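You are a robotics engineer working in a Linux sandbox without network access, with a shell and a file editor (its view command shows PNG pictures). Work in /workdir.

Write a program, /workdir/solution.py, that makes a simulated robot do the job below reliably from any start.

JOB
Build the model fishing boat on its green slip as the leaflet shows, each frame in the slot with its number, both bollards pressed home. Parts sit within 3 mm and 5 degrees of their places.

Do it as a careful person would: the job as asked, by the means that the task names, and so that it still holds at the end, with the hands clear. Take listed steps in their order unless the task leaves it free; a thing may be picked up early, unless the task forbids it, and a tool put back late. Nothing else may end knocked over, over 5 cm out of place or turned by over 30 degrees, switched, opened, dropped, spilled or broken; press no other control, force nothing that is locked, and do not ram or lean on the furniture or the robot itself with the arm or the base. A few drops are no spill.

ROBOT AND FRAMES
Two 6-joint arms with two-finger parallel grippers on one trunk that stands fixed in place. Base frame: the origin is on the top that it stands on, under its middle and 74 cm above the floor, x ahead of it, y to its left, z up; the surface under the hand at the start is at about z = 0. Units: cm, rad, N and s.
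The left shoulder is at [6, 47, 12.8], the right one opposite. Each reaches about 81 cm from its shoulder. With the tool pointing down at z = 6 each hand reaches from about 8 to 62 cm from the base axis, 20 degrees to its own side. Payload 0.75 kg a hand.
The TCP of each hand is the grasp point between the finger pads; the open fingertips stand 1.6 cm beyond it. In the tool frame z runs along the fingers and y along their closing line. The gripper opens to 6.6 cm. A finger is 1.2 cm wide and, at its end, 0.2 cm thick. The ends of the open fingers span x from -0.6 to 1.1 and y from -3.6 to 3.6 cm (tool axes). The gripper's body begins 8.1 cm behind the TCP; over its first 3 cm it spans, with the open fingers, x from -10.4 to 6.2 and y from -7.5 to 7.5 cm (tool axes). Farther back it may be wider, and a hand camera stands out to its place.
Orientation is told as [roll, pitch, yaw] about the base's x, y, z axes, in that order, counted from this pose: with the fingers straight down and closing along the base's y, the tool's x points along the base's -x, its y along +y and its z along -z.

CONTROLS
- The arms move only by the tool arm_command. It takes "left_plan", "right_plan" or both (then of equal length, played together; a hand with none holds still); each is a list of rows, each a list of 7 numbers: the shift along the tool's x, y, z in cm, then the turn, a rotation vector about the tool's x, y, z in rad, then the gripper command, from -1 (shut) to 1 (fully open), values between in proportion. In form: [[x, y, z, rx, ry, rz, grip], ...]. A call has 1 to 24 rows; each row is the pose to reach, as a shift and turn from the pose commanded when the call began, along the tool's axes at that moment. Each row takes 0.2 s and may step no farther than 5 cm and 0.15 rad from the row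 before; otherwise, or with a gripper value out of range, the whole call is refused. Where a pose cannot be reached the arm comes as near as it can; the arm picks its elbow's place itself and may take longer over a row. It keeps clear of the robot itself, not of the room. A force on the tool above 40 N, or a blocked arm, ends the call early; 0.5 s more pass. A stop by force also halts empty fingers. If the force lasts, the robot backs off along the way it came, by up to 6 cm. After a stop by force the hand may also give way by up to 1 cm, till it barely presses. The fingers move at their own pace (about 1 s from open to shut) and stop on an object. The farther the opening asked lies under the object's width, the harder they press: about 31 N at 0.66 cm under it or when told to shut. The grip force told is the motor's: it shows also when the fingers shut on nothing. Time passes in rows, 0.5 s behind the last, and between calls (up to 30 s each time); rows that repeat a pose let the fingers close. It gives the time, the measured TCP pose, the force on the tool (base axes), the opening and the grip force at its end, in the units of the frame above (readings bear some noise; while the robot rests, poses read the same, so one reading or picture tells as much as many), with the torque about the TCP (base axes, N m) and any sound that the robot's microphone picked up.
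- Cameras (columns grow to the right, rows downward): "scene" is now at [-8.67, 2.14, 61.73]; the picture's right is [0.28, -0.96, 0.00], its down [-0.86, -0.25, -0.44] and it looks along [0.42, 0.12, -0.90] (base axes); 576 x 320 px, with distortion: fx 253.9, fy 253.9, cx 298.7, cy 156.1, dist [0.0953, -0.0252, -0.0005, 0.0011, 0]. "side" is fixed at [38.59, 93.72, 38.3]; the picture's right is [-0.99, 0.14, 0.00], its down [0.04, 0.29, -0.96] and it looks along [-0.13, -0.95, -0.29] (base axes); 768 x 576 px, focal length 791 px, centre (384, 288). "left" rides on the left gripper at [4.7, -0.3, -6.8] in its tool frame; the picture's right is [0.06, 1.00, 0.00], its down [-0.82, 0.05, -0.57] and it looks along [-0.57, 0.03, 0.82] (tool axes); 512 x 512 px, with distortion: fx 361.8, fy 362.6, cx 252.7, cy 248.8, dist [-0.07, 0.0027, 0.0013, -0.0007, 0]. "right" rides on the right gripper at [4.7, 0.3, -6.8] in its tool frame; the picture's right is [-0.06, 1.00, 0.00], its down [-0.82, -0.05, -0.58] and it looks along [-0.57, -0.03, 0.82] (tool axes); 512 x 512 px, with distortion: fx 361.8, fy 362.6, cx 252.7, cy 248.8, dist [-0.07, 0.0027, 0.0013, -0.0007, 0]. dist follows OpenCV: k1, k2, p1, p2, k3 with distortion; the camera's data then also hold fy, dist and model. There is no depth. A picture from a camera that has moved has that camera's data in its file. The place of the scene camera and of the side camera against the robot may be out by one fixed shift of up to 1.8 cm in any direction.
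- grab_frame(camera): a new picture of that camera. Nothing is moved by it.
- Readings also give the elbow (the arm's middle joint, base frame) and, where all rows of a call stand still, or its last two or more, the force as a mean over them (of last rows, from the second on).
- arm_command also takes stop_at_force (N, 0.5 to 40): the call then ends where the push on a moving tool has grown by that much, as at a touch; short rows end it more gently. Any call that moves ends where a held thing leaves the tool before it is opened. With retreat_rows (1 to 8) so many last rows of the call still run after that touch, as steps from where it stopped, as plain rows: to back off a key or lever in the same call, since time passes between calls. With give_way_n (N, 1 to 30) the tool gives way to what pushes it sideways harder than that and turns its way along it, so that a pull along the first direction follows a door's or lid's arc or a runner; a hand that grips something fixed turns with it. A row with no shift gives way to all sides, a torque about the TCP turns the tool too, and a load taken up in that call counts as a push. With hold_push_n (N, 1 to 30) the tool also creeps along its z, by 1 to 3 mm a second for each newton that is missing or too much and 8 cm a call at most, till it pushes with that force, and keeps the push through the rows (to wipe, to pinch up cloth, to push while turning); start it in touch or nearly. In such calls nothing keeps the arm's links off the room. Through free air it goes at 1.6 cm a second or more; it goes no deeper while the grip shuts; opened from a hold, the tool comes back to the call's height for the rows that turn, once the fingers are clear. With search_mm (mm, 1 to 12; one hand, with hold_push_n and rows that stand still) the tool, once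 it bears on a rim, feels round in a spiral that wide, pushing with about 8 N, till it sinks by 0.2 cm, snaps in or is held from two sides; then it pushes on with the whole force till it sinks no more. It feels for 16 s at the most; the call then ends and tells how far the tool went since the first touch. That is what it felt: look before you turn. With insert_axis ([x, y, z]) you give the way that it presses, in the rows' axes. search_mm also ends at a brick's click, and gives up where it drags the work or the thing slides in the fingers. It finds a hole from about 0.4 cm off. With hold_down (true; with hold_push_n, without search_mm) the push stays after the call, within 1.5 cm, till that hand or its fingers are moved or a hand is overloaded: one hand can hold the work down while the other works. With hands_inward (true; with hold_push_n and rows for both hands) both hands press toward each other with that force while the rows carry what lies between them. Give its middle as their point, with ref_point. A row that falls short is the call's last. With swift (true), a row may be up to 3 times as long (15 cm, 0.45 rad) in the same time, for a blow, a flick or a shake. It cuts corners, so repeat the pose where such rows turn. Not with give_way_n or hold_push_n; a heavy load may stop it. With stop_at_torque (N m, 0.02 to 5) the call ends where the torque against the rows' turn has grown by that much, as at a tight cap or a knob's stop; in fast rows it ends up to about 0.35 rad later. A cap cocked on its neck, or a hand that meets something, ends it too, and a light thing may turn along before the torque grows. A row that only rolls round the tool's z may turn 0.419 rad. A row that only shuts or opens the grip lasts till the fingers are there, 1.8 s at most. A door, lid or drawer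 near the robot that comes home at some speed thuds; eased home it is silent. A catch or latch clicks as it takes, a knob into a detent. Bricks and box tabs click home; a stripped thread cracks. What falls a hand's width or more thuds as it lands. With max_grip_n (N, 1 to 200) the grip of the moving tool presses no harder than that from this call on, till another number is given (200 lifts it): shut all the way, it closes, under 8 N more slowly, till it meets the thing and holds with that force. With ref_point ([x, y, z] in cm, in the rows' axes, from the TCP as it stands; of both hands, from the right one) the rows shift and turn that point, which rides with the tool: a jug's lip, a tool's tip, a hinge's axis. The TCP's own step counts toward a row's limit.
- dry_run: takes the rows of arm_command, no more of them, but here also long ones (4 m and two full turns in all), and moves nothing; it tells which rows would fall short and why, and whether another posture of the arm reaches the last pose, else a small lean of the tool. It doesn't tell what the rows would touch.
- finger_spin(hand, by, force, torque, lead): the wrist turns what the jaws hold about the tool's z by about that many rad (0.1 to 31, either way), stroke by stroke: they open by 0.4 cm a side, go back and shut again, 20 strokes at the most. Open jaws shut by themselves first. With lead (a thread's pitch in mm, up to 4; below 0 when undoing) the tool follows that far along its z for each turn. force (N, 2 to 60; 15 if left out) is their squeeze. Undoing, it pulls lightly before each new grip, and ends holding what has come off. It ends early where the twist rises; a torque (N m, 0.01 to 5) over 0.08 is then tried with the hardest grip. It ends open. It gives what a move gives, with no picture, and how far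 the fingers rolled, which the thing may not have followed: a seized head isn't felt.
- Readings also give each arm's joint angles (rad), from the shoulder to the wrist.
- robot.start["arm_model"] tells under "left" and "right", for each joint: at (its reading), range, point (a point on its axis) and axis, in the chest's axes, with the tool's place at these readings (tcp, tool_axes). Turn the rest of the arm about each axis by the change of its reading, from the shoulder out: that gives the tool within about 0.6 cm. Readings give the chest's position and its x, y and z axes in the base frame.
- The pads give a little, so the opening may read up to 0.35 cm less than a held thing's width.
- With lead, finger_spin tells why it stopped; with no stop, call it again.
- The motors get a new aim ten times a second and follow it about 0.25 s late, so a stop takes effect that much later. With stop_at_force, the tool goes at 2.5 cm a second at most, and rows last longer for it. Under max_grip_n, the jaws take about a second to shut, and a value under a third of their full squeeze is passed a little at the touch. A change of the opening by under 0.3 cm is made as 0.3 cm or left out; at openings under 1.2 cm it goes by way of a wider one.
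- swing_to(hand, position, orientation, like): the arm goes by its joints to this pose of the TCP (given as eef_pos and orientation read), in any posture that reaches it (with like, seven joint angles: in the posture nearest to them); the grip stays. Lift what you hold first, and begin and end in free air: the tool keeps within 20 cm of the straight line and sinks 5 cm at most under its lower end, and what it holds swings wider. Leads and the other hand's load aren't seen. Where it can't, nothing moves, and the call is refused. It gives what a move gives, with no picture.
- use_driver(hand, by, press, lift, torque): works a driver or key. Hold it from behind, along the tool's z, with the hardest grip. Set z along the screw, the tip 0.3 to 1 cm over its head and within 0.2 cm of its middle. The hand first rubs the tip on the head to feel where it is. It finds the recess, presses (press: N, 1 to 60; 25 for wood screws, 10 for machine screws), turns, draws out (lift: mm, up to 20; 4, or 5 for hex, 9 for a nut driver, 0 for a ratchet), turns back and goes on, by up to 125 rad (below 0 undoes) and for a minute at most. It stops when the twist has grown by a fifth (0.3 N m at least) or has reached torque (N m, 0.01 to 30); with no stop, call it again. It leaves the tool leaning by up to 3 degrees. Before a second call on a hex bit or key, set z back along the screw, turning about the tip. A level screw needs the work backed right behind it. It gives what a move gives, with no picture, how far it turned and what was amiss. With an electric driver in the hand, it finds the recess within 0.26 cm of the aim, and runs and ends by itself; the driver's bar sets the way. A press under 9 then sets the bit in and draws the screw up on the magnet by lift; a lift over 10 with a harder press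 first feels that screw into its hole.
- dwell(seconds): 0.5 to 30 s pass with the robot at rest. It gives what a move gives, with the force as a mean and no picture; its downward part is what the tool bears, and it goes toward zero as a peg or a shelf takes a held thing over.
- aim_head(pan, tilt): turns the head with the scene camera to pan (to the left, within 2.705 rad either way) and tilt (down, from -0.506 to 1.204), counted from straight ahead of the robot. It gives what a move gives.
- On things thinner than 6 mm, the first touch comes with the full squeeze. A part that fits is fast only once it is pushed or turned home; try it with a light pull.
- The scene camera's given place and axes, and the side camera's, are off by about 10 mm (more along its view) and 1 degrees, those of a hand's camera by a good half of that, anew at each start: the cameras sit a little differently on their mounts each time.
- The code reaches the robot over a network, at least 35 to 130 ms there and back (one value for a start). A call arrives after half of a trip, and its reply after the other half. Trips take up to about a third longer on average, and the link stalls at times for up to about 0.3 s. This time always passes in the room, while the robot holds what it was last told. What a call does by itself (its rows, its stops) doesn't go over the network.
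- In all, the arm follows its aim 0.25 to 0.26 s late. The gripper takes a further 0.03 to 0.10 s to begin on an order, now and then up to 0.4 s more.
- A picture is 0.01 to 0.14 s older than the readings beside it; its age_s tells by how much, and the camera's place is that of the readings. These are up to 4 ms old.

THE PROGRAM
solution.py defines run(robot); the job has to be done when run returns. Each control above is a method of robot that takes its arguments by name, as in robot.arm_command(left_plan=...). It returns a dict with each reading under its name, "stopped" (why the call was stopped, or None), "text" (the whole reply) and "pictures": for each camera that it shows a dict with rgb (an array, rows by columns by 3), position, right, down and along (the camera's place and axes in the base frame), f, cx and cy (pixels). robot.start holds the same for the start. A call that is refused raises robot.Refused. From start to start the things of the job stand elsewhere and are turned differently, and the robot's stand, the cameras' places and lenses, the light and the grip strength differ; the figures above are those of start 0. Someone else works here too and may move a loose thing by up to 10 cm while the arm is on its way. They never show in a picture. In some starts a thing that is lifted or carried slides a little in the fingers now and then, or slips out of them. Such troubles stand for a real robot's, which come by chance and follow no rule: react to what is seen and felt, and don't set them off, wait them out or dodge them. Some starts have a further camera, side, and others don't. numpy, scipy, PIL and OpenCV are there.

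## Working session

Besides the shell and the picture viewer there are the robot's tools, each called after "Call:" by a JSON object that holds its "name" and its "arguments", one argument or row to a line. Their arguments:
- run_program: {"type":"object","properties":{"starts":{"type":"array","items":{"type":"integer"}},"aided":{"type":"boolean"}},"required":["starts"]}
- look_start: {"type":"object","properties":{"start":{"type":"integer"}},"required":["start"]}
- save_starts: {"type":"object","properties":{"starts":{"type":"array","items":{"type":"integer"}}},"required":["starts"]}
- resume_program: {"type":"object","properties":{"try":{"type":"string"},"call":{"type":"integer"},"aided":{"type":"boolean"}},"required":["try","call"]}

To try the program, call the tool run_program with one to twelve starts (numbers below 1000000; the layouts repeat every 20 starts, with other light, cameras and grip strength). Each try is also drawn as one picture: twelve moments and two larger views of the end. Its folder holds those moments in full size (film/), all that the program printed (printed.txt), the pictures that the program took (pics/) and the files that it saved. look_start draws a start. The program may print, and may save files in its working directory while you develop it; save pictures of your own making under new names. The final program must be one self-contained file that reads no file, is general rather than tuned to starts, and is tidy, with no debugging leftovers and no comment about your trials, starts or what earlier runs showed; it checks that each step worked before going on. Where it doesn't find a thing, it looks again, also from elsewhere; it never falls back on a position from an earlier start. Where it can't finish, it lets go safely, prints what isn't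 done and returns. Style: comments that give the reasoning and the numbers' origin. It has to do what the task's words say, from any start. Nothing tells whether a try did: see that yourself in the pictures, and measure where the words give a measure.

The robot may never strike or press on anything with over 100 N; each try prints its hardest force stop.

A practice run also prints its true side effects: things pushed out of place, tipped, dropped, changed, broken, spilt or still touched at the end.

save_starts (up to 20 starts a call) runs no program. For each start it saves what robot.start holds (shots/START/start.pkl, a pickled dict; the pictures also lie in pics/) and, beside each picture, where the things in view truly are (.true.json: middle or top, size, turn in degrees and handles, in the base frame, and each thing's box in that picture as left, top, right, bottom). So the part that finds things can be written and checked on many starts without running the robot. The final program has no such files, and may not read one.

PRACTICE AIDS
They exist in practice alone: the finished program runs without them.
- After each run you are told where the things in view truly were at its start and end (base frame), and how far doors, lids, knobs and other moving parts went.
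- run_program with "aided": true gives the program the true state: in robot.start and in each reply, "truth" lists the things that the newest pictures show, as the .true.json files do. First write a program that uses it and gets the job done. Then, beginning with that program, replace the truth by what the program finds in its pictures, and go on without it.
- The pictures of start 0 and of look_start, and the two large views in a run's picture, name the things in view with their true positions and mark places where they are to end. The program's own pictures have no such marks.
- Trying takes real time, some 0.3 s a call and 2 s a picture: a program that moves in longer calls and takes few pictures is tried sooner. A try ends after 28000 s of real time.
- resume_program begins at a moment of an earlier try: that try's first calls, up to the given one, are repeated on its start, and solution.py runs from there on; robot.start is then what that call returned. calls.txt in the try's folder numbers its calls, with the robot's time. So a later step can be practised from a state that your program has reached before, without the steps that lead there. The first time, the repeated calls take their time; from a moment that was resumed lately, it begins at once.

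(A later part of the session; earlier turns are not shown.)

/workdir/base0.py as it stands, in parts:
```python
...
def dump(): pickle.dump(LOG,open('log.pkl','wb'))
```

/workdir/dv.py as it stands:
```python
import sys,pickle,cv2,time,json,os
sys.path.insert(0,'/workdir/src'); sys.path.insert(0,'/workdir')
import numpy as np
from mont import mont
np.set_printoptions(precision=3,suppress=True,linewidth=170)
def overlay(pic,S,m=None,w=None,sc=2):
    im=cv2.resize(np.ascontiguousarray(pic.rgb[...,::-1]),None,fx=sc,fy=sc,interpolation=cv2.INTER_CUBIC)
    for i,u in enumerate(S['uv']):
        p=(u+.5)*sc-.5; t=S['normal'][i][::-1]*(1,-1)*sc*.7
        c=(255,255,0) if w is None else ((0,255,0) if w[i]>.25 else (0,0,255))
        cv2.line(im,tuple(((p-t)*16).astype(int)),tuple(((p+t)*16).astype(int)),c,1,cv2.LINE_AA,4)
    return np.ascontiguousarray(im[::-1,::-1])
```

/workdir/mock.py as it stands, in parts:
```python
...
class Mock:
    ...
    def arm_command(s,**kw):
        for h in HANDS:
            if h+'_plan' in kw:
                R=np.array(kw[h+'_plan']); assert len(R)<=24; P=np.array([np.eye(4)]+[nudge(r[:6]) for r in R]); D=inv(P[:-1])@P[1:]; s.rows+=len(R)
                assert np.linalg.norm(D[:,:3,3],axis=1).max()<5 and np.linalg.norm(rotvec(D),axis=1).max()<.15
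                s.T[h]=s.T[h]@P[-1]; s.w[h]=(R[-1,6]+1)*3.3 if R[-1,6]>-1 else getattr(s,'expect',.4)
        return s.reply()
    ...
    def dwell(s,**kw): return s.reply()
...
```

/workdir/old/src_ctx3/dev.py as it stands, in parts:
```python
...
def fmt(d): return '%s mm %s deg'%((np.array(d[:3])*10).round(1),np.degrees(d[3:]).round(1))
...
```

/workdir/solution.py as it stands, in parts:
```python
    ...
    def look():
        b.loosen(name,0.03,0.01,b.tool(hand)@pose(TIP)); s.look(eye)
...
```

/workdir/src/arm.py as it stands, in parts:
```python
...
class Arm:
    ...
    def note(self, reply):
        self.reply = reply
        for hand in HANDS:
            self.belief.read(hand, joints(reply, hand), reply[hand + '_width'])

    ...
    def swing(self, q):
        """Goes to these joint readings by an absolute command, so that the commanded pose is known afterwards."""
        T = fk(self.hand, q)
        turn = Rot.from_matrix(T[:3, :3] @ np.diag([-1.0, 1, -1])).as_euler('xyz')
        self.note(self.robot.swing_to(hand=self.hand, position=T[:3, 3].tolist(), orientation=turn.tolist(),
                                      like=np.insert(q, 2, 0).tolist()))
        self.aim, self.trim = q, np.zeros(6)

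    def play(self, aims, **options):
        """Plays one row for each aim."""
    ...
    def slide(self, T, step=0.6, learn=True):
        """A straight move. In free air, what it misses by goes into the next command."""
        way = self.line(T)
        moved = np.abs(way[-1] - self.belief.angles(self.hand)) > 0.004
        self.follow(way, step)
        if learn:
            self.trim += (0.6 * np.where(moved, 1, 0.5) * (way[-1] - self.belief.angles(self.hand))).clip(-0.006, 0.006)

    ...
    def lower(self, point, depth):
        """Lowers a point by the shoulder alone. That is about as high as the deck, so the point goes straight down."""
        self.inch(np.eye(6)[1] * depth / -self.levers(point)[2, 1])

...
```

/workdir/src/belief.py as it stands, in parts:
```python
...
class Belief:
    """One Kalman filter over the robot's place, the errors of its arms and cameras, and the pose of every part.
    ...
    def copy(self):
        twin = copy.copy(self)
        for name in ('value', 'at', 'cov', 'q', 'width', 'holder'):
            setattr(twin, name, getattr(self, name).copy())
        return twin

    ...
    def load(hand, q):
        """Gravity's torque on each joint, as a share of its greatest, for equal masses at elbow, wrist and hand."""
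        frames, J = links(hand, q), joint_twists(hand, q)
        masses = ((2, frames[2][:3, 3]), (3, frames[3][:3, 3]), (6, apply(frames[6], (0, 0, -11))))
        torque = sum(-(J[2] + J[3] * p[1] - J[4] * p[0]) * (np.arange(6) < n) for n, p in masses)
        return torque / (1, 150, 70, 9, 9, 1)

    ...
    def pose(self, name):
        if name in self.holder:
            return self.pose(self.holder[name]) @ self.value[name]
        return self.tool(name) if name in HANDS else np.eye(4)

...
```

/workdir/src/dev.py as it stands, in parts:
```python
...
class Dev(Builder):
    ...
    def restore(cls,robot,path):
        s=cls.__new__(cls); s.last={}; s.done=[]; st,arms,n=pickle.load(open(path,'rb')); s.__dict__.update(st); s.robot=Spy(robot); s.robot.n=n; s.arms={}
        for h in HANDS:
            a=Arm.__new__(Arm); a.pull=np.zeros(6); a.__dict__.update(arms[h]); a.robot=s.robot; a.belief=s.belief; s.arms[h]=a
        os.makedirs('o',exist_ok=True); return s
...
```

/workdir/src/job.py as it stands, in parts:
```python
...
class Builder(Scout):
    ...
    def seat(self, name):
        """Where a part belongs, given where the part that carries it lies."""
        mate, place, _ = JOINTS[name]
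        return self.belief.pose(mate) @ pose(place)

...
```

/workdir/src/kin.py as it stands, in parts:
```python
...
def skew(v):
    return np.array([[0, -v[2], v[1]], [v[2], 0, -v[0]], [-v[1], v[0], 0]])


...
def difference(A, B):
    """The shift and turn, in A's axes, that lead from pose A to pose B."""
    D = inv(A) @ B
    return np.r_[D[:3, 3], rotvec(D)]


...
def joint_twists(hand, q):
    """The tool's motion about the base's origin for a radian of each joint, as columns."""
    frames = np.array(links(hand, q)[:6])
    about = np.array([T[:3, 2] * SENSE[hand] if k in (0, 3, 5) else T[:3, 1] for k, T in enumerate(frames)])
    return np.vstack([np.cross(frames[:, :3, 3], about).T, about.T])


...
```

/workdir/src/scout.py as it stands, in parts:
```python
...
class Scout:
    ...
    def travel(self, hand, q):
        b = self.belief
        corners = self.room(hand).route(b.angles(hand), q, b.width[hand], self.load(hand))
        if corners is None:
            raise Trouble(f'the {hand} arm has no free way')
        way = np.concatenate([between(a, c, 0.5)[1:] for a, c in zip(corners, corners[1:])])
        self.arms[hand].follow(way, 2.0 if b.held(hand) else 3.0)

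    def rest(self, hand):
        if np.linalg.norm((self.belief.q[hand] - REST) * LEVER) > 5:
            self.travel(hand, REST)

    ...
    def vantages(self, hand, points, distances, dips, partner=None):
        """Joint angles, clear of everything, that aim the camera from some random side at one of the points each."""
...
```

View /workdir/v/a.png

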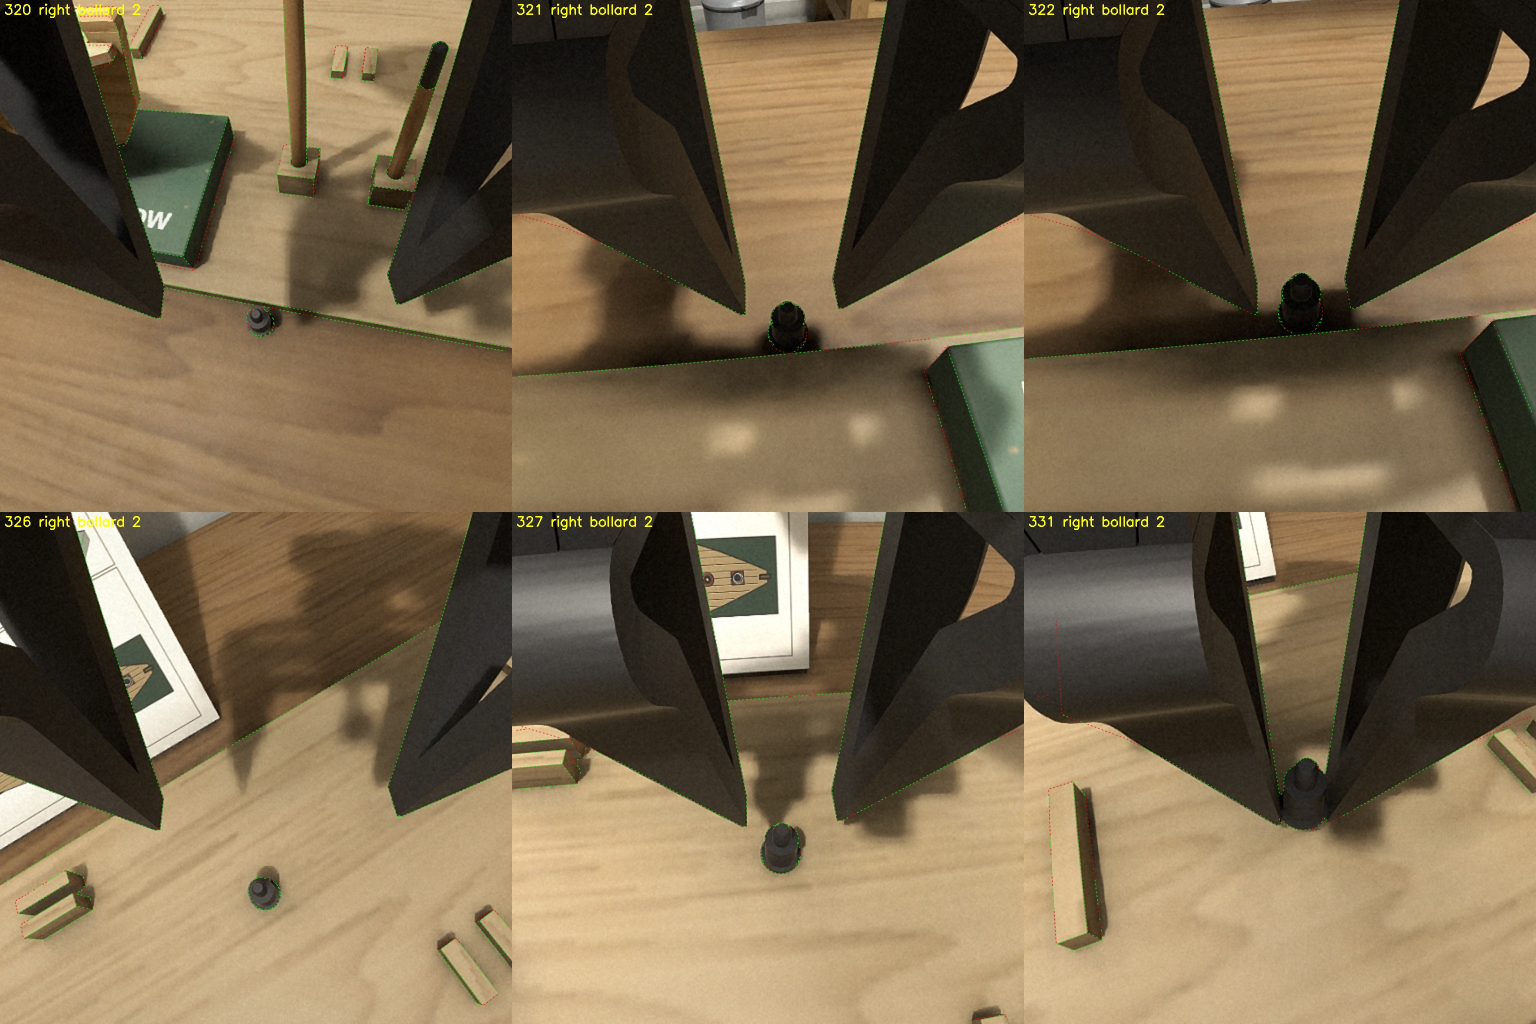

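```bash
cd /workdir && cat > x2.py <<'EOF'
import sys; sys.path.insert(0,'/workdir/src')
from dev import *
def run(robot):
  try:
    s=Dev.restore(robot,'/workdir/runs/029_start101/ck_trouble1.pkl'); b=s.belief
    name,hand,eye='keel','right','left'; arm=s.arms[hand]; rim=1.6; s.tag=name; log=[]; rng=np.random.default_rng(0)
    def rec(tag,h=hand):
        a=s.arms[h]; r=s.robot.dwell(seconds=0.5); a.note(r); log.append((tag,h,a.aim.copy(),b.q[h].copy(),r[h+'_contact_force'],r[h+'_moment']))
    place=lambda h: s.seat(name)@pose((0,0,h))
    tool=lambda h: place(h)@inv(b.value[name])
    rec('free')
    for k in range(12):
        arm.slide(pose(rng.uniform((-1,-1,0),(1,1,2)))@tool(3)); rec('free')
    arm.slide(pose((.55,0,0))@tool(2.0),0.3); arm.lower(b.pose(name)[:3,3],1.4); rec('contact'); base=arm.aim.copy()
    for k in range(24):
        arm.play([base+rng.uniform(-1,1,6)*(0.008,0.008,0.01,0.02,0.02,0.03)]*2); rec('contact')
    arm.slide(tool(3),0.3,False); s.look(hand); s.look(eye)
    for k in range(3):
        arm.slide(pose((.1*k,0.1,0))@tool(2.0),0.3); rec('before')
        ax=(fk(hand,arm.aim)[:3,:3].T@-EZ).tolist()
        r=s.robot.arm_command(right_plan=[[0,0,0,0,0,0,-1]]*2,hold_push_n=4,search_mm=3,insert_axis=ax); arm.note(r)
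        print('RES text',r['stopped'],[l for l in r['text'].split('\n') if not l.startswith(('left','right','chest','head'))], r[hand+'_contact_force'], set(r)-set(robot.start))
        arm.aim=b.q[hand].copy(); rec('after'); rec('after'); s.look(eye); print('RES',fmt(difference(place(0),b.pose(name))))
        arm.slide(tool(3),0.3,False); rec('lifted'); arm.swing(arm.aim); rec('swung'); s.look(eye)
    s.rest(eye)
    for k in range(14):
        s.travel(eye,s.vantages(eye,np.tile((8,20,3),(500,1)),(15,35),(30,90))[0]); rec('free',eye)
        a=s.arms[eye]; a.play([a.aim+rng.uniform(-1,1,6)*0.02]*2); rec('free',eye)
    pickle.dump(log,open('log.pkl','wb'))
  except Exception:
    import traceback; traceback.print_exc(file=sys.stdout)
  finally: print(' '*3200)
EOF
cp x2.py solution.py
```

```text
(no output)
```

Call:
{"name": "resume_program", "arguments": {
  "try": "029_start101",
  "call": 138
}}

```text
start 101: the program ran to its end; ended at 549 s after 175 calls; force stops 0; side effects: mb keel is still touched; picture: runs/031_start101/film.png
truly, at the start (base frame, cm): boat keel middle [51.3, -5.1, 5.4], turned -90.0 degrees; red dot frame middle [30.7, 28.5, 3.5], turned 0.0 degrees; orange dot frame middle [46.3, 28.5, 3.5], turned 0.0 degrees; yellow dot frame middle [35.9, 28.5, 3.5], turned 0.0 degrees; green dot frame middle [51.5, 28.5, 3.5], turned 0.0 degrees; blue dot frame middle [41.1, 28.5, 3.5], turned 0.0 degrees; purple dot frame middle [25.5, 28.5, 3.5], turned 0.0 degrees; deck stringer middle [40.5, 15.8, 2.2], turned 0.0 degrees; deck stringer middle [40.5, 19.4, 2.2], turned 0.0 degrees; boat deck middle [41.7, -5.0, 2.7], turned -90.0 degrees; white wheelhouse middle [36.7, -38.8, 3.0], turned -14.0 degrees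; wheelhouse roof middle [49.5, -39.6, 2.1], turned -105.0 degrees; hatch cover middle [49.2, -28.6, 1.5], turned 146.0 degrees; boat funnel middle [52.9, -46.9, 3.8], turned 30.0 degrees; tall mast middle [30.0, -27.5, 7.2], turned -90.0 degrees; short mast middle [30.0, -32.5, 5.4], turned -90.0 degrees
truly, at the end (base frame, cm): boat keel middle [27.9, -4.9, 11.3], turned -90.0 degrees; red dot frame middle [30.7, 28.5, 3.5], turned 0.0 degrees; orange dot frame middle [46.3, 28.5, 3.5], turned 0.0 degrees; yellow dot frame middle [35.9, 28.5, 3.5], turned 0.0 degrees; green dot frame middle [51.5, 28.5, 3.5], turned 0.0 degrees; blue dot frame middle [41.1, 28.5, 3.5], turned 0.0 degrees; purple dot frame middle [25.5, 28.5, 3.5], turned 0.0 degrees; deck stringer middle [40.5, 15.8, 2.2], turned 0.0 degrees; deck stringer middle [40.5, 19.4, 2.2], turned 0.0 degrees; boat deck middle [41.7, -5.0, 2.7], turned -90.0 degrees; white wheelhouse middle [36.7, -38.8, 3.0], turned -14.0 degrees; wheelhouse roof middle [49.5, -39.6, 2.1], turned -105.0 degrees; hatch cover middle [49.2, -28.6, 1.5], turned 146.0 degrees; boat funnel middle [52.9, -46.9, 3.8], turned 30.0 degrees; tall mast middle [30.0, -27.5, 7.2], turned -90.0 degrees; short mast middle [30.0, -32.5, 5.4], turned -90.0 degrees
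```

```bash
cd /workdir; grep -A8 "RES\|Trace" runs/031_start101/printed.txt | grep -v "^  \[" | cut -c1-420; cat > k1.py <<'EOF'
from dv import *
from dev import *
log=pickle.load(open('runs/031_start101/log.pkl','rb'))
def tau(h,q,F,M):
    J=joint_twists(h,q); p=fk(h,q)[:3,3]; return (J[:3]-skew(p)@J[3:]).T@np.array(F)/100+J[3:].T@np.array(M)
T=np.array([tau(h,q,F,M) for _,h,a,q,F,M in log]); D=np.array([q-a for _,h,a,q,F,M in log]); L=np.array([Belief.load(h,q) for _,h,a,q,F,M in log]); tag=np.array([l[0] for l in log])
ok=np.isin(tag,('free','contact')); ok[np.flatnonzero(tag=='before')[0]:np.flatnonzero(tag=='swung')[-1]]=False
C=[]
for j in range(6):
    A=np.column_stack([T[:,j],L[:,j],np.ones(len(T))]); c=np.linalg.lstsq(A[ok],D[ok,j],rcond=None)[0]; C.append(A@c)
    print(j,'K %.1f'%(1/c[0]),'sag %.4f const %.4f'%(c[1],c[2]),'rms %.4f'%np.std(A[ok]@c-D[ok,j]),'spread %.4f'%np.std(D[ok,j]))
C=np.array(C).T
for k in np.flatnonzero(~ok): print(tag[k],(1000*(D[k]-C[k])).round(1),log[k][4],(1000*D[k]).round(1))
EOF
python k1.py
```

```text
RES text stopped in row 2 (right hand): it sank and bears again, or is held from two sides; the commanded pose is now the measured one ['t: 353.2', 'the right tool went since the first touch: [-0.02, -0.05, -1.5]', 'stopped in row 2 (right hand): it sank and bears again, or is held from two sides; the commanded pose is now the measured one'] [-2.6, -2.3, -2.5] {'right_mean force', 'left_mean force', 'stopped in row 2
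RES [-0.8  0.7 -0.4] mm [ 0.6 -0.   0.2] deg
RES text stopped in row 2 (right hand): it sank and bears again, or is held from two sides; the commanded pose is now the measured one ['t: 379.7', 'the right tool went since the first touch: [-0.21, -0.17, -1.65]', 'stopped in row 2 (right hand): it sank and bears again, or is held from two sides; the commanded pose is now the measured one'] [-1.4, -1.1, -2.0] {'right_mean force', 'left_mean force', 'stopped in row 
RES [-1.2  0.5 -0.3] mm [0.2 0.2 0.2] deg
RES text None ['t: 411.2', 'the right tool went since the first touch: [0.02, 0.13, -0.17]'] [2.4, 8.3, 4.4] {'right_mean force', 'left_mean force', "right joints allow a turn about the tool's z of", 'the right tool went since the first touch'}
RES [ 2.9  3.5 14.8] mm [ 1.  -0.2  0.7] deg
                                                                                                                                                                                                                                                                                                                                                                                                                                    
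0 K 299.4 sag 0.0000 const 0.0005 rms 0.0041 spread 0.0046
1 K 228.6 sag -0.0052 const 0.0166 rms 0.0058 spread 0.0110
2 K 283.3 sag 0.0453 const -0.0301 rms 0.0036 spread 0.0086
3 K 127.1 sag 0.0095 const 0.0004 rms 0.0051 spread 0.0064
4 K 558.4 sag 0.0015 const -0.0010 rms 0.0049 spread 0.0052
5 K 25.8 sag -0.0000 const 0.0000 rms 0.0059 spread 0.0081
before [ -2.5  -0.9  -2.6 -13.4   5.2  12.7] [0.2, 1.5, 3.0] [ -1.2   7.    0.5 -13.2   4.1  14. ]
after [ -0.6 -16.2 -11.9   2.6   1.4  -1.4] [-1.5, -2.8, -1.6] [-0.3  0.  -0.4 -0.   1.7  0. ]
after [ -2.5 -16.6 -12.7   2.7   1.5  -1.1] [-2.6, -2.9, -1.6] [-0.8 -0.2 -0.3  0.3  2.1  0. ]
lifted [ -0.1  -9.2  -2.   13.5  -3.7 -10.2] [1.1, 1.1, -4.9] [ -0.3  14.3  11.6   9.5  -4.  -11.1]
swung [-1.3  0.7  0.8  4.6 -0.3 -8.1] [-0.8, -0.7, -0.4] [-0.4 14.5 10.5  2.6 -0.6 -8.1]
before [-4.2 -1.4  0.3 -0.8 -0.6  2.8] [0.1, 0.2, 3.2] [-3.6  6.3  4.3 -1.5 -1.3  3.1]
after [  0.8 -17.1 -10.4   3.4   1.4  -1.1] [0.1, -2.0, -2.2] [-0.5  0.1 -0.3  0.3  1.1  0. ]
after [ -0.2 -14.5  -8.5   2.8   2.    0.5] [-0.2, -1.2, -0.8] [-0.5  0.1 -0.5  0.2  1.5  0. ]
lifted [ -0.8 -11.4  -4.7   1.9  -2.4   0.4] [-0.3, 0.4, -6.2] [ 0.5 14.4 11.4 -2.1 -2.  -1.9]
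swung [ 2.2  0.   2.5 -4.1  3.3  3.6] [1.2, -0.5, -0.3] [ 0.9 14.6 11.3 -7.   2.9  3.1]
before [ 2.9 -2.2  0.3 -1.3 -0.3 -4.2] [-1.0, 0.3, 2.5] [ 5.   6.9  5.3 -1.3 -0.6 -3. ]
after [-2.4 -3.9  7.6 -3.7  3.3 -2.5] [2.8, 7.9, 4.7] [-0.2 -0.2  0.3 -0.1  0.2  0. ]
after [-2.6 -5.4  5.1 -2.7  2.8 -1.3] [1.9, 6.4, 4.0] [-0.3 -0.3  0.4 -0.1  0.3  0. ]
lifted [ -8.9  -9.1  15.5 -13.6  -6.8  19.1] [1.5, -0.1, -6.1] [-10.6  16.3  30.2 -18.8  -7.   17.6]
swung [-5.5 -3.4  5.3 -0.8 -2.   3.6] [-2.0, -2.7, -3.3] [-4.4 16.7 21.1 -4.5 -1.   4.6]
```

```bash
cd /workdir; wc -l src/*.py; cat src/kin.py src/mesh.py src/kit.py
```

```text
   135 src/arm.py
   325 src/belief.py
    66 src/dev.py
   192 src/find.py
   110 src/grasp.py
   486 src/job.py
   148 src/kin.py
   164 src/kit.py
   140 src/mesh.py
   136 src/room.py
   253 src/scout.py
   225 src/sight.py
  2380 total
import numpy as np
from scipy.spatial.transform import Rotation as Rot

debug = print

# ---- Geometry ----

EX, EY, EZ = np.eye(3)


def unit(v):
    v = np.asarray(v, float)
    return v / np.linalg.norm(v)


def skew(v):
    return np.array([[0, -v[2], v[1]], [v[2], 0, -v[0]], [-v[1], v[0], 0]])


def rot(w):
    angle = np.linalg.norm(w)
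    if angle < 1e-12:
        return np.eye(3)
    K = skew(w) / angle
    return np.eye(3) + np.sin(angle) * K + (1 - np.cos(angle)) * K @ K


def rotvec(T):
    return Rot.from_matrix(T[..., :3, :3]).as_rotvec()


def pose(p=(0, 0, 0), R=None):
    T = np.eye(4)
    T[:3, 3] = p
    if R is not None:
        T[:3, :3] = R
    return T


def inv(T):
    return np.linalg.inv(T)


def apply(T, P):
    """A point or many points, moved by one pose or by each of many."""
    P = np.asarray(P, float)
    return P @ T[..., :3, :3].swapaxes(-1, -2) + (T[..., None, :3, 3] if P.ndim > 1 else T[..., :3, 3])


def axes(z, y):
    """The rotation with this z axis whose y axis is nearest to y."""
    z = unit(z)
    y = unit(np.asarray(y, float) - z * np.dot(y, z))
    return np.column_stack([np.cross(y, z), y, z])


def nudge(step):
    return pose(step[:3], rot(step[3:]))


def difference(A, B):
    """The shift and turn, in A's axes, that lead from pose A to pose B."""
    D = inv(A) @ B
    return np.r_[D[:3, 3], rotvec(D)]


def adjoint(T):
    """Maps a small shift and turn in T's axes to the same motion about the origin."""
    A = np.zeros((6, 6))
    A[:3, :3] = A[3:, 3:] = T[:3, :3]
    A[:3, 3:] = skew(T[:3, 3]) @ T[:3, :3]
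    return A


# ---- The arms' kinematics ----
# Lengths and joint ranges are those of robot.start["arm_model"]. The upper arm is cranked by CRANK rad.

UPPER_ARM, CRANK, FOREARM, HAND = 30.585, 0.1963, 30.0, 19.98
HANDS = ('left', 'right')
SHOULDER = {'left': np.array([6, 47, 12.82]), 'right': np.array([6, -47, 12.82])}
SENSE = {'left': -1.0, 'right': 1.0}
LOWEST = np.array([-3.05, -1.81, CRANK + 0.15, -3.05, 0.2, -3.05])
HIGHEST = np.array([3.05, 1.22, 3.0, 3.05, 2.15, 3.05])
TIP = np.array([0.29, 0, 1.6])                       # the middle of the fingertips' ends, in the tool's frame
WIDEST = 6.6


def other(hand):
    return HANDS[hand == 'left']


def links(hand, q):
    """The frame of each of the six joints and of the tool, for one or many rows of joint angles."""
    q = np.asarray(q, float)
    s = SENSE[hand]
    angles = q * (s, 1, 1, s, 1, s) + (0, CRANK, -CRANK, 0, 0, 0)
    T = pose(SHOULDER[hand])
    frames = []
    for k, length in enumerate((0, 0, UPPER_ARM, FOREARM, 0, 0)):
        i, j = (0, 1) if k in (0, 3, 5) else (2, 0)
        step = np.broadcast_to(pose((0, 0, length)), q.shape[:-1] + (4, 4)).copy()
        step[..., i, i] = step[..., j, j] = np.cos(angles[..., k])
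        step[..., j, i] = np.sin(angles[..., k])
        step[..., i, j] = -step[..., j, i]
        T = T @ step
        frames.append(T)
    return frames + [T @ pose((0, 0, HAND))]


def fk(hand, q):
    return links(hand, q)[-1]


def joint_twists(hand, q):
    """The tool's motion about the base's origin for a radian of each joint, as columns."""
    frames = np.array(links(hand, q)[:6])
    about = np.array([T[:3, 2] * SENSE[hand] if k in (0, 3, 5) else T[:3, 1] for k, T in enumerate(frames)])
    return np.vstack([np.cross(frames[:, :3, 3], about).T, about.T])


def ik(hand, T):
    """Joint angles (elbow up, wrist bent forward) for one or many tool poses, or as near as the arm stretches."""
    s = SENSE[hand]
    x, y, z = np.moveaxis(T[..., :3, 3] - T[..., :3, 2] * HAND - SHOULDER[hand], -1, 0)
    d = np.sqrt(x * x + y * y + z * z).clip(1, UPPER_ARM + FOREARM - 1e-6)
    bearing, lean = np.arctan2(y, x), np.arctan2(np.hypot(x, y), z)
    a = np.arccos((UPPER_ARM ** 2 + d * d - FOREARM ** 2) / (2 * UPPER_ARM * d))
    b = np.arccos((FOREARM ** 2 + d * d - UPPER_ARM ** 2) / (2 * FOREARM * d))
    forearm = Rot.from_euler('ZY', np.stack([bearing, lean + b], -1).reshape(-1, 2)).as_matrix()
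    M = forearm.reshape(d.shape + (3, 3)).swapaxes(-1, -2) @ T[..., :3, :3]
    return np.stack([s * bearing, lean - a - CRANK, a + b + CRANK, s * np.arctan2(M[..., 1, 2], M[..., 0, 2]),
                     np.arccos(M[..., 2, 2].clip(-1, 1)), s * np.arctan2(M[..., 2, 1], -M[..., 2, 0])], -1)


def slack(q):
    """About how far (rad) an arm is from its stops, from a straight elbow or wrist, and from a wrist over its foot."""
    out = UPPER_ARM * np.sin(q[..., 1] + CRANK) + FOREARM * np.sin(q[..., 1] + q[..., 2])
    return np.minimum(np.minimum(q - LOWEST, HIGHEST - q).min(-1), (out - 8) / 20)


def joints(reply, hand):
    """The six joint angles; the third of the seven that are told is always zero.

    They are told in steps of 1.5 mrad, but the tool's place to 0.1 mm, so that is used to refine them."""
    q = np.delete(np.array(reply[hand + '_joint angles'], float), 2)
    J, place = joint_twists(hand, q), fk(hand, q)[:3, 3]
    J = J[:3] - skew(place) @ J[3:]
    return q + J.T @ np.linalg.solve(J @ J.T + (0.01 / 0.0005) ** 2 * np.eye(3), reply[hand + '_eef_pos'] - place)
from functools import lru_cache
import numpy as np
from kin import *

COLOURS = dict(table=(148, 116, 80), board=(200, 170, 125), ply=(225, 182, 118), deck=(250, 225, 168),
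               redwood=(200, 108, 72), slip=(128, 148, 120), block=(245, 195, 135), walnut=(110, 76, 56),
               white=(248, 235, 213), glass=(56, 56, 54), roof=(209, 76, 63), hatch=(88, 125, 96),
               ochre=(205, 146, 46), black=(62, 59, 55), spar=(190, 135, 80), robot=(30, 27, 25), unknown=(0, 0, 0),
               **{'dot 1': (135, 65, 140), 'dot 2': (55, 105, 175), 'dot 3': (65, 140, 60), 'dot 4': (225, 190, 40),
                  'dot 5': (235, 120, 30), 'dot 6': (200, 45, 30)})
PAINT = {name: i for i, name in enumerate(COLOURS)}
LOG_COLOUR = np.log(np.array(list(COLOURS.values()), float) + 12)


def ears(poly):
    left = list(range(len(poly)))
    turn = lambda a, b, c: (b[0] - a[0]) * (c[1] - a[1]) - (b[1] - a[1]) * (c[0] - a[0])
    sense = np.sign(sum(turn(poly[0], poly[i], poly[i + 1]) for i in range(1, len(poly) - 1)))
    out = []
    while len(left) > 3:
        best = None
        for k in range(len(left)):
            tri = [left[k - 1], left[k], left[(k + 1) % len(left)]]
            a, b, c = poly[tri]
            if sense * turn(a, b, c) <= 1e-7:
                continue
            rest = poly[[i for i in left if i not in tri]].T
            inside = np.min([sense * turn(a, b, rest), sense * turn(b, c, rest), sense * turn(c, a, rest)], 0) > -1e-7
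            size = np.linalg.norm(a - c)
            if not inside.any() and (best is None or size < best[0]):
                best = size, k, tri
        if best is None:
            break
        out.append(best[2])
        del left[best[1]]
    return out + [left[:3]]


class Mesh:
    def __init__(self):
        self.V, self.F, self.paint, self.sure = np.zeros((0, 3)), [], [], []

    def loft(self, loops, paint, tube=False, sure=True):
        loops = np.array(loops, float)
        m, n = loops.shape[:2]
        paints = [paint] * m if isinstance(paint, str) else paint
        F, P = [], []
        for k in range(m if tube else m - 1):
            a, b = k * n, (k + 1) % m * n
            for i in range(n):
                j = (i + 1) % n
                F += [(a + i, a + j, b + j), (a + i, b + j, b + i)]
                P += [paints[k]] * 2
        for k in () if tube else (0, m - 1):
            flat = np.delete(loops[k], np.argmin(np.ptp(loops[k], axis=0)), axis=1)
            for t in ears(flat) if k == 0 or m > 1 else []:
                F.append(tuple(k * n + i for i in (t[::-1] if k == 0 else t)))
                P.append(paints[max(k - 1, 0)])
        V, F = loops.reshape(-1, 3), np.array(F)
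        if np.linalg.det(V[F]).sum() < 0:
            F = F[:, ::-1]
        self.F += list(F + len(self.V))
        self.V = np.vstack([self.V, V])
        self.paint += [PAINT[p] for p in P]
        self.sure += [sure] * len(F)
        return self

    def prism(self, outline, axis, lo, hi, paint, **kw):
        return self.loft([np.insert(np.array(outline, float), axis, h, axis=1) for h in (lo, hi)], paint, **kw)

    def box(self, x, y, dx, dy, lo, hi, paint, **kw):
        return self.prism(rect(dx, dy) + (x, y), 2, lo, hi, paint, **kw)

    def stack(self, x, y, levels, paint, **kw):
        return self.loft([np.insert(o + (x, y), 2, z, axis=1) for o, z in levels], paint, **kw)

    def lead_in(self, x, y, dx, dy, z, paint):
        """The taper under a box that guides it into its seat."""
        return self.stack(x, y, [(rect(dx - 0.3, dy - 0.3), z - 0.2), (rect(dx, dy), z)], paint)

    def turned(self, x, y, profile, paint, **kw):
        return self.stack(x, y, [(circle(r), z) for r, z in profile], paint, **kw)

    def socket(self, x, y, outer, inner, lo, hi, paint):
        inside = 'black' if np.ptp(inner[:, 0]) < 1 and len(inner) > 4 else paint          # a narrow bore is dark
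        return self.stack(x, y, [(outer, lo), (outer, hi), (inner, hi), (inner, lo)], [paint, paint, inside, paint], tube=True)

    def done(self):
        self.F, self.paint, self.sure = np.array(self.F), np.array(self.paint), np.array(self.sure)
        a, b, c = self.V[self.F].transpose(1, 0, 2)
        N = np.cross(b - a, c - a)
        self.N = N / np.linalg.norm(N, axis=1, keepdims=True).clip(1e-9)
        beside = {}
        for f, tri in enumerate(self.F.tolist()):
            for k in range(3):
                beside.setdefault(tuple(sorted((tri[k], tri[k - 1]))), []).append(f)
        E = np.array([list(e) + f for e, f in beside.items() if len(f) == 2 and self.sure[f[0]]], int).reshape(-1, 4)
        flat = (self.N[E[:, 2]] * self.N[E[:, 3]]).sum(1)
        repainted = self.paint[E[:, 2]] != self.paint[E[:, 3]]
        keep = (flat < 0.9999) | repainted
        self.E, self.sharp = E[keep], ((flat < 0.6) | repainted)[keep]
        self.centre = (self.V.min(0) + self.V.max(0)) / 2
        self.radius = np.linalg.norm(self.V - self.centre, axis=1).max()
        return self


@lru_cache(maxsize=None)
def cloud(mesh, spacing):
    """Points about this far apart all over a mesh."""
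    rows = []
    for corners in mesh.V[mesh.F]:
        k = np.linalg.norm(corners - np.roll(corners, 1, 0), axis=1).argmax()
        a, b, c = corners[k - 1], corners[k], corners[k - 2]
        base = np.linalg.norm(b - a)
        for t in np.linspace(0, 1, int(np.linalg.norm(np.cross(b - a, c - a)) / base / spacing) + 2):
            s = np.linspace(0, 1, int(base * (1 - t) / spacing) + 2)[:, None]
            rows.append((a + (b - a) * s) * (1 - t) + c * t)
    P = np.concatenate(rows)
    return P[np.unique(np.round(P / spacing), axis=0, return_index=True)[1]]


SIDES = 16


def circle(r):
    a = np.arange(SIDES) * 2 * np.pi / SIDES
    return np.column_stack([np.cos(a), np.sin(a)]) * r * 1.01


def square(half):
    c = circle(1)
    return c / np.abs(c).max(1, keepdims=True) * half


def rect(dx, dy):
    return np.array([(1, 1), (-1, 1), (-1, -1), (1, -1)]) * (dx / 2, dy / 2)


def mirrored(half):
    return list(half) + [(-a, b) for a, b in half[::-1]]
from mesh import *

# ---- The kit ----
# All sizes were measured by fitting these shapes to hand-camera pictures of the kit (to about 0.02 cm).
# Places are in the board's frame: origin on the table under the slip's middle, x toward the leaflet, y aft.
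# A part's origin is the middle of its underside, with its axes as it sits in the finished boat.

BOARD_TOP, BLOCK_TOP, KEEL_HEIGHT, FRAME_HEIGHT, DECK_THICK = 0.9, 4.7, 5.8, 5.2, 0.4
FLATS = (((10.5, 0), (31.95, 83.95), BOARD_TOP), ((0, 0), (8.94, 35.92), 2.87))     # the board and the slip
TABS = ((-8.8, 2.0), (8.8, 3.0))                              # y and length
SLOT_Y = {n: -11.0 + 4.4 * (n - 1) for n in range(1, 7)}
RACK_ORDER = (1, 6, 4, 2, 5, 3)
NOTCH_X = 2.6
PAD_Y, SOCKET_Y = (-13.0, 14.0), {'tall mast': -9.2, 'short mast': 10.8}
PLINTH_Y, PEG_Y, COAMING_Y = 5.4, 0.2, -4.6
HOLDER_Y = {'tall mast': -22.5, 'short mast': -27.5, 'bollard 1': -32.5, 'bollard 2': -37.5}
MAST_LENGTH = {'tall mast': 12.5, 'short mast': 9.0}
# A frame's half width, and the power of the superellipse that its side follows from a flat foot up.
FRAME_SHAPE = {1: (2.69, 1.23), 2: (4.3, 1.7), 3: (5.1, 2.4), 4: (5.4, 3.2), 5: (4.9, 2.2), 6: (4.1, 1.5)}


def board_mesh():
    """The board with all that is fixed to it: the slip, its blocks, the racks and the holders."""
    m = Mesh()
    for (middle, size, top), bottom, paint in zip(FLATS, (0, BOARD_TOP), ('board', 'slip')):
        m.box(*middle, *size, bottom, top, paint)
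    for y, length in TABS:
        m.socket(0, y, rect(2.2, length + 1.41), rect(0.54, length + 0.05), 2.87, BLOCK_TOP, 'block')
    for side in (-1, 1):
        for y, length in TABS:
            m.box(23.3 + side * 0.64, y, 0.69, length + 1, BOARD_TOP, 2.3, 'board')
        for k in range(6):
            m.box(-2.5 + 5.2 * k + side * 0.648, 33.5, 0.69, 4.39, BOARD_TOP, 2.3, 'board')
        for y in (20.8, 24.4):
            m.box(12.5 + side * 6.5, y, 0.8, 1.6, BOARD_TOP, 1.8, 'board')
        m.box(13.7, side * 8.5, 5.0, 0.8, BOARD_TOP, 1.8, 'board')
        m.box(11.5, -24.5 + side, 2.4, 0.78, BOARD_TOP, 1.5, 'board')
        m.box(20.5, -34.5 + side * 1.6, 3.2, 0.78, BOARD_TOP, 1.5, 'board')
    for name, y in HOLDER_Y.items():
        half, hole, top = (0.99, 0.445, 2.7) if name in MAST_LENGTH else (0.89, 0.34, 1.7)
        m.socket(2, y, square(half), circle(hole), BOARD_TOP, top, 'board')
    return m


def keel_mesh():
    top = KEEL_HEIGHT
    side = [(14, 0), (14, 3.2), (17, 4.6), (17, 6.95), (16.85, 7.15), (15.95, 7.15), (15.8, 6.95), (15.8, top)]
    for y in sorted(SLOT_Y.values(), reverse=True):
        side += [(y + a, z) for a, z in mirrored([(0.41, top), (0.275, top - 0.2), (0.275, 3.2)])]
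    side += [(-15.8, top), (-15.8, 6.95), (-15.95, 7.15), (-17.05, 7.15), (-17.2, 6.95), (-17.06, 6.0),
             (-16.37, 3.33), (-14.7, 0.87), (-12.2, 0)]
    for y, length in TABS:
        side += [(y - a, z) for a, z in mirrored([(length / 2, 0), (length / 2, -1.6)])]
    m = Mesh().prism(side, 0, -0.25, 0.25, 'ply').lead_in(0, 0.9, 0.5, 26.2, 0, 'ply')
    for y, length in TABS:
        m.lead_in(0, y, 0.5, length, -1.6, 'ply')
    for n, y in SLOT_Y.items():
        m.prism(circle(0.63) + (y, 1.8), 0, -0.26, 0.26, f'dot {n}')
    return m


def frame_mesh(n):
    width, power = FRAME_SHAPE[n]
    top, foot = FRAME_HEIGHT, 0.9
    half = [(0.26, 2.6), (0.26, 0.2), (0.4, 0)]
    half += [(foot + (width - foot) * (1 - (1 - z / top) ** power) ** (1 / power), z)
             for z in (0, 0.1, 0.4, 0.9, 1.6, 2.4, 3.3, 4.2, top)]
    if n > 1:
        half += [(NOTCH_X + a, z) for a, z in mirrored([(0.54, top), (0.43, top - 0.2), (0.43, 4.37)])]
    m = Mesh().prism(mirrored(half), 1, -0.25, 0.25, 'ply')
    return m.prism(circle(0.64) + (0, 3.9), 1, -0.26, 0.26, f'dot {n}')


def deck_mesh():
    half = [(0.283, -15.77), (0.283, -16.8), (0.72, -16.8), (3.1, -11), (4.6, -6.6), (5.4, -2.2), (5.6, 2.2),
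            (5.2, 6.6), (4.4, 11), (3.7, 14), (2.7, 16.8), (0.283, 16.8), (0.283, 15.77)]
    z = DECK_THICK
    m = Mesh().prism(mirrored(half), 2, 0, z, 'deck')
    for y in PAD_Y:
        m.socket(0, y, square(0.795), circle(0.31), z, 1.2, 'redwood')
    for y in SOCKET_Y.values():
        m.socket(0, y, circle(0.795), circle(0.4), z, 1.8, 'redwood')
    m.stack(0, PLINTH_Y, [(rect(4.12, 5.32), z), (rect(4.12, 5.32), 0.9), (rect(3.76, 4.96), 1.1)], 'redwood')
    m.turned(0, PEG_Y, [(0.485, z), (0.485, 1.5), (0.35, 1.7)], 'redwood')
    return m.socket(0, COAMING_Y, rect(3.99, 4.39), rect(3.2, 3.6), z, 1.7, 'redwood')


def wheelhouse_mesh():
    m = Mesh().socket(0, 0, rect(4.8, 6), rect(4.19, 5.39), 0, 4.2, 'white')
    for side in (-1, 1):
        for y in (-1.7, 0, 1.7):
            m.prism(rect(1.19, 1.09) + (y, 3.05), 0, side * 2.39, side * 2.41, 'glass')
        for x in (-1, 1):
            m.prism(rect(1.49, 1.09) + (x, 3.05), 1, side * 2.99, side * 3.01, 'glass')
    return m


def lid_mesh(plate, plug, paint):
    levels = [(rect(*plug) - 0.15 * np.sign(rect(1, 1)), 0), (rect(*plug), 0.2), (rect(*plug), 0.8)]
    return Mesh().box(0, 0, *plate, 0.8, 1.2, paint).stack(0, 0, levels, 'spar')


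def mast_mesh(length, tip):
    profile = [(0.27, 0), (0.39, 0.2), (0.39, 0.6 * length), (0.305, length - 1.58), (0.27, length - 0.1), (0.19, length)]
    return Mesh().turned(0, 0, profile, ['spar', 'spar', 'spar', tip, tip])


def finger_mesh(side):
    """A finger in the tool's frame with the gripper shut; each section is z, then x and y of its corners."""
    sections = [(1.6, -0.21, 0.78, 0.78, 0, 0.13), (-2.47, -1.7, 1.72, 1.59, 0.404, 1.94),
                (-3.46, -2.08, 2.2, 1.95, 0.513, 2.24), (-4.7, -2.55, 2.66, 2.71, 0.639, 2.32),
                (-5.4, -1.61, 1.83, 1.83, 0.6, 2.33), (-7.0, -1.61, 1.83, 1.83, 0.6, 2.33)]
    m = Mesh().loft([[(back, side * inner, z), (front, side * inner, z), (corner, side * outer, z),
                      (back, side * outer, z)] for z, back, front, corner, inner, outer in sections], 'robot')
    return m.box(0.1, side * 3.0, 3.8, 2.4, -7.0, -4.4, 'unknown', sure=False)


# The rest of an arm as boxes: the link that carries each (6 is the tool), its middle, size and pitch.
ARM_BOXES = [(6, (0.1, 0, -8.2), (4.6, 14.2, 3.0), 0), (6, (-0.4, 0, -12.8), (5.0, 4.4, 6.4), 0),
             (6, (5.2, 0, -7.8), (1.6, 1.6, 1.6), -0.6), (6, (-7.7, 0, -11.4), (4.8, 4.8, 3.0), 0.44),
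             (6, (-4.2, 0, -12.4), (3.4, 2.4, 2.4), 0), (4, (0.3, 0, 2.2), (6.6, 5.4, 8.0), 0),
             (3, (0, 0, -5.0), (4.4, 6.0, 12.0), 0), (2, (0, 0, 9.0), (5.0, 7.0, 24.0), 0),
             (1, (0, 0, 15.0), (8.0, 9.0, 32.0), 0)]


def box_mesh(size, paint, sure=False):
    return Mesh().box(0, 0, size[0], size[1], -size[2] / 2, size[2] / 2, paint, sure=sure).done()


def make_meshes():
    meshes = {'board': board_mesh(), 'keel': keel_mesh(), 'deck': deck_mesh(), 'wheelhouse': wheelhouse_mesh(),
              'hatch': lid_mesh((4.38, 4.78), (3.15, 3.55), 'hatch'), 'roof': lid_mesh((5.4, 6.6), (4.14, 5.35), 'roof'),
              'funnel': Mesh().turned(0, 0, [(0.975, 0), (0.975, 4.62), (1, 4.63), (1, 5.7), (0.9, 5.8)],
                                      ['ochre', 'black', 'black', 'black']),
              'tall mast': mast_mesh(12.5, 'white'), 'short mast': mast_mesh(9.0, 'black'),
              'finger +': finger_mesh(1), 'finger -': finger_mesh(-1),
              'table': Mesh().box(9, -1.5, 84, 135, -1, 0, 'table', sure=False),
              'post': Mesh().turned(0, 0, [(7, 0), (7, 9), (3.5, 13), (3.5, 60)], 'unknown', sure=False),
              'foot': Mesh().turned(0, 0, [(10.5, 0), (10.5, 2), (7.5, 2.5), (7.5, 16)], 'unknown', sure=False),
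              # The leaflet leans back by 30 degrees; its foot varies by 2 cm, so its edges are not used.
              'leaflet': Mesh().prism([(28.5, 0), (44.5, 28), (48, 0)], 1, -20, 21, 'unknown', sure=False)}
    for n in SLOT_Y:
        meshes[f'frame {n}'] = frame_mesh(n)
    for n in (1, 2):
        meshes[f'stringer {n}'] = Mesh().box(0, 0, 0.8, 20.4, 0, 0.8, 'walnut')
        meshes[f'bollard {n}'] = Mesh().turned(0, 0, [(0.19, 0), (0.285, 0.18), (0.285, 0.69), (0.53, 0.69), (0.53, 1.8),
                                                      (0.67, 1.8), (0.67, 2.02), (0.5, 2.19)], 'black')
    return {name: mesh.done() for name, mesh in meshes.items()}


MESHES = make_meshes()
ARM_MESHES = [(link, box_mesh(size, 'robot'), pose(middle, rot(EY * pitch))) for link, middle, size, pitch in ARM_BOXES]

STAND = [('post', pose())] + [('foot', pose(SHOULDER[hand] * (1, 1, 0))) for hand in HANDS]     # in the base frame


def racked():
    """Where the board's racks, rests and holders keep the parts that have one."""
    across = rot(EZ * np.pi / 2)
    places = {'keel': pose((23.3, 0, 2.7)), 'deck': pose((13.7, 0, 1.8))}
    places.update({name: pose((2, HOLDER_Y[name], BOARD_TOP)) for name in MAST_LENGTH})
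    places.update({f'frame {n}': pose((-2.5 + 5.2 * k, 33.5, BOARD_TOP), across) for k, n in enumerate(RACK_ORDER)})
    places.update({f'stringer {n}': pose((12.5, y, 1.8), across) for n, y in ((1, 20.8), (2, 24.4))})
    return places
```

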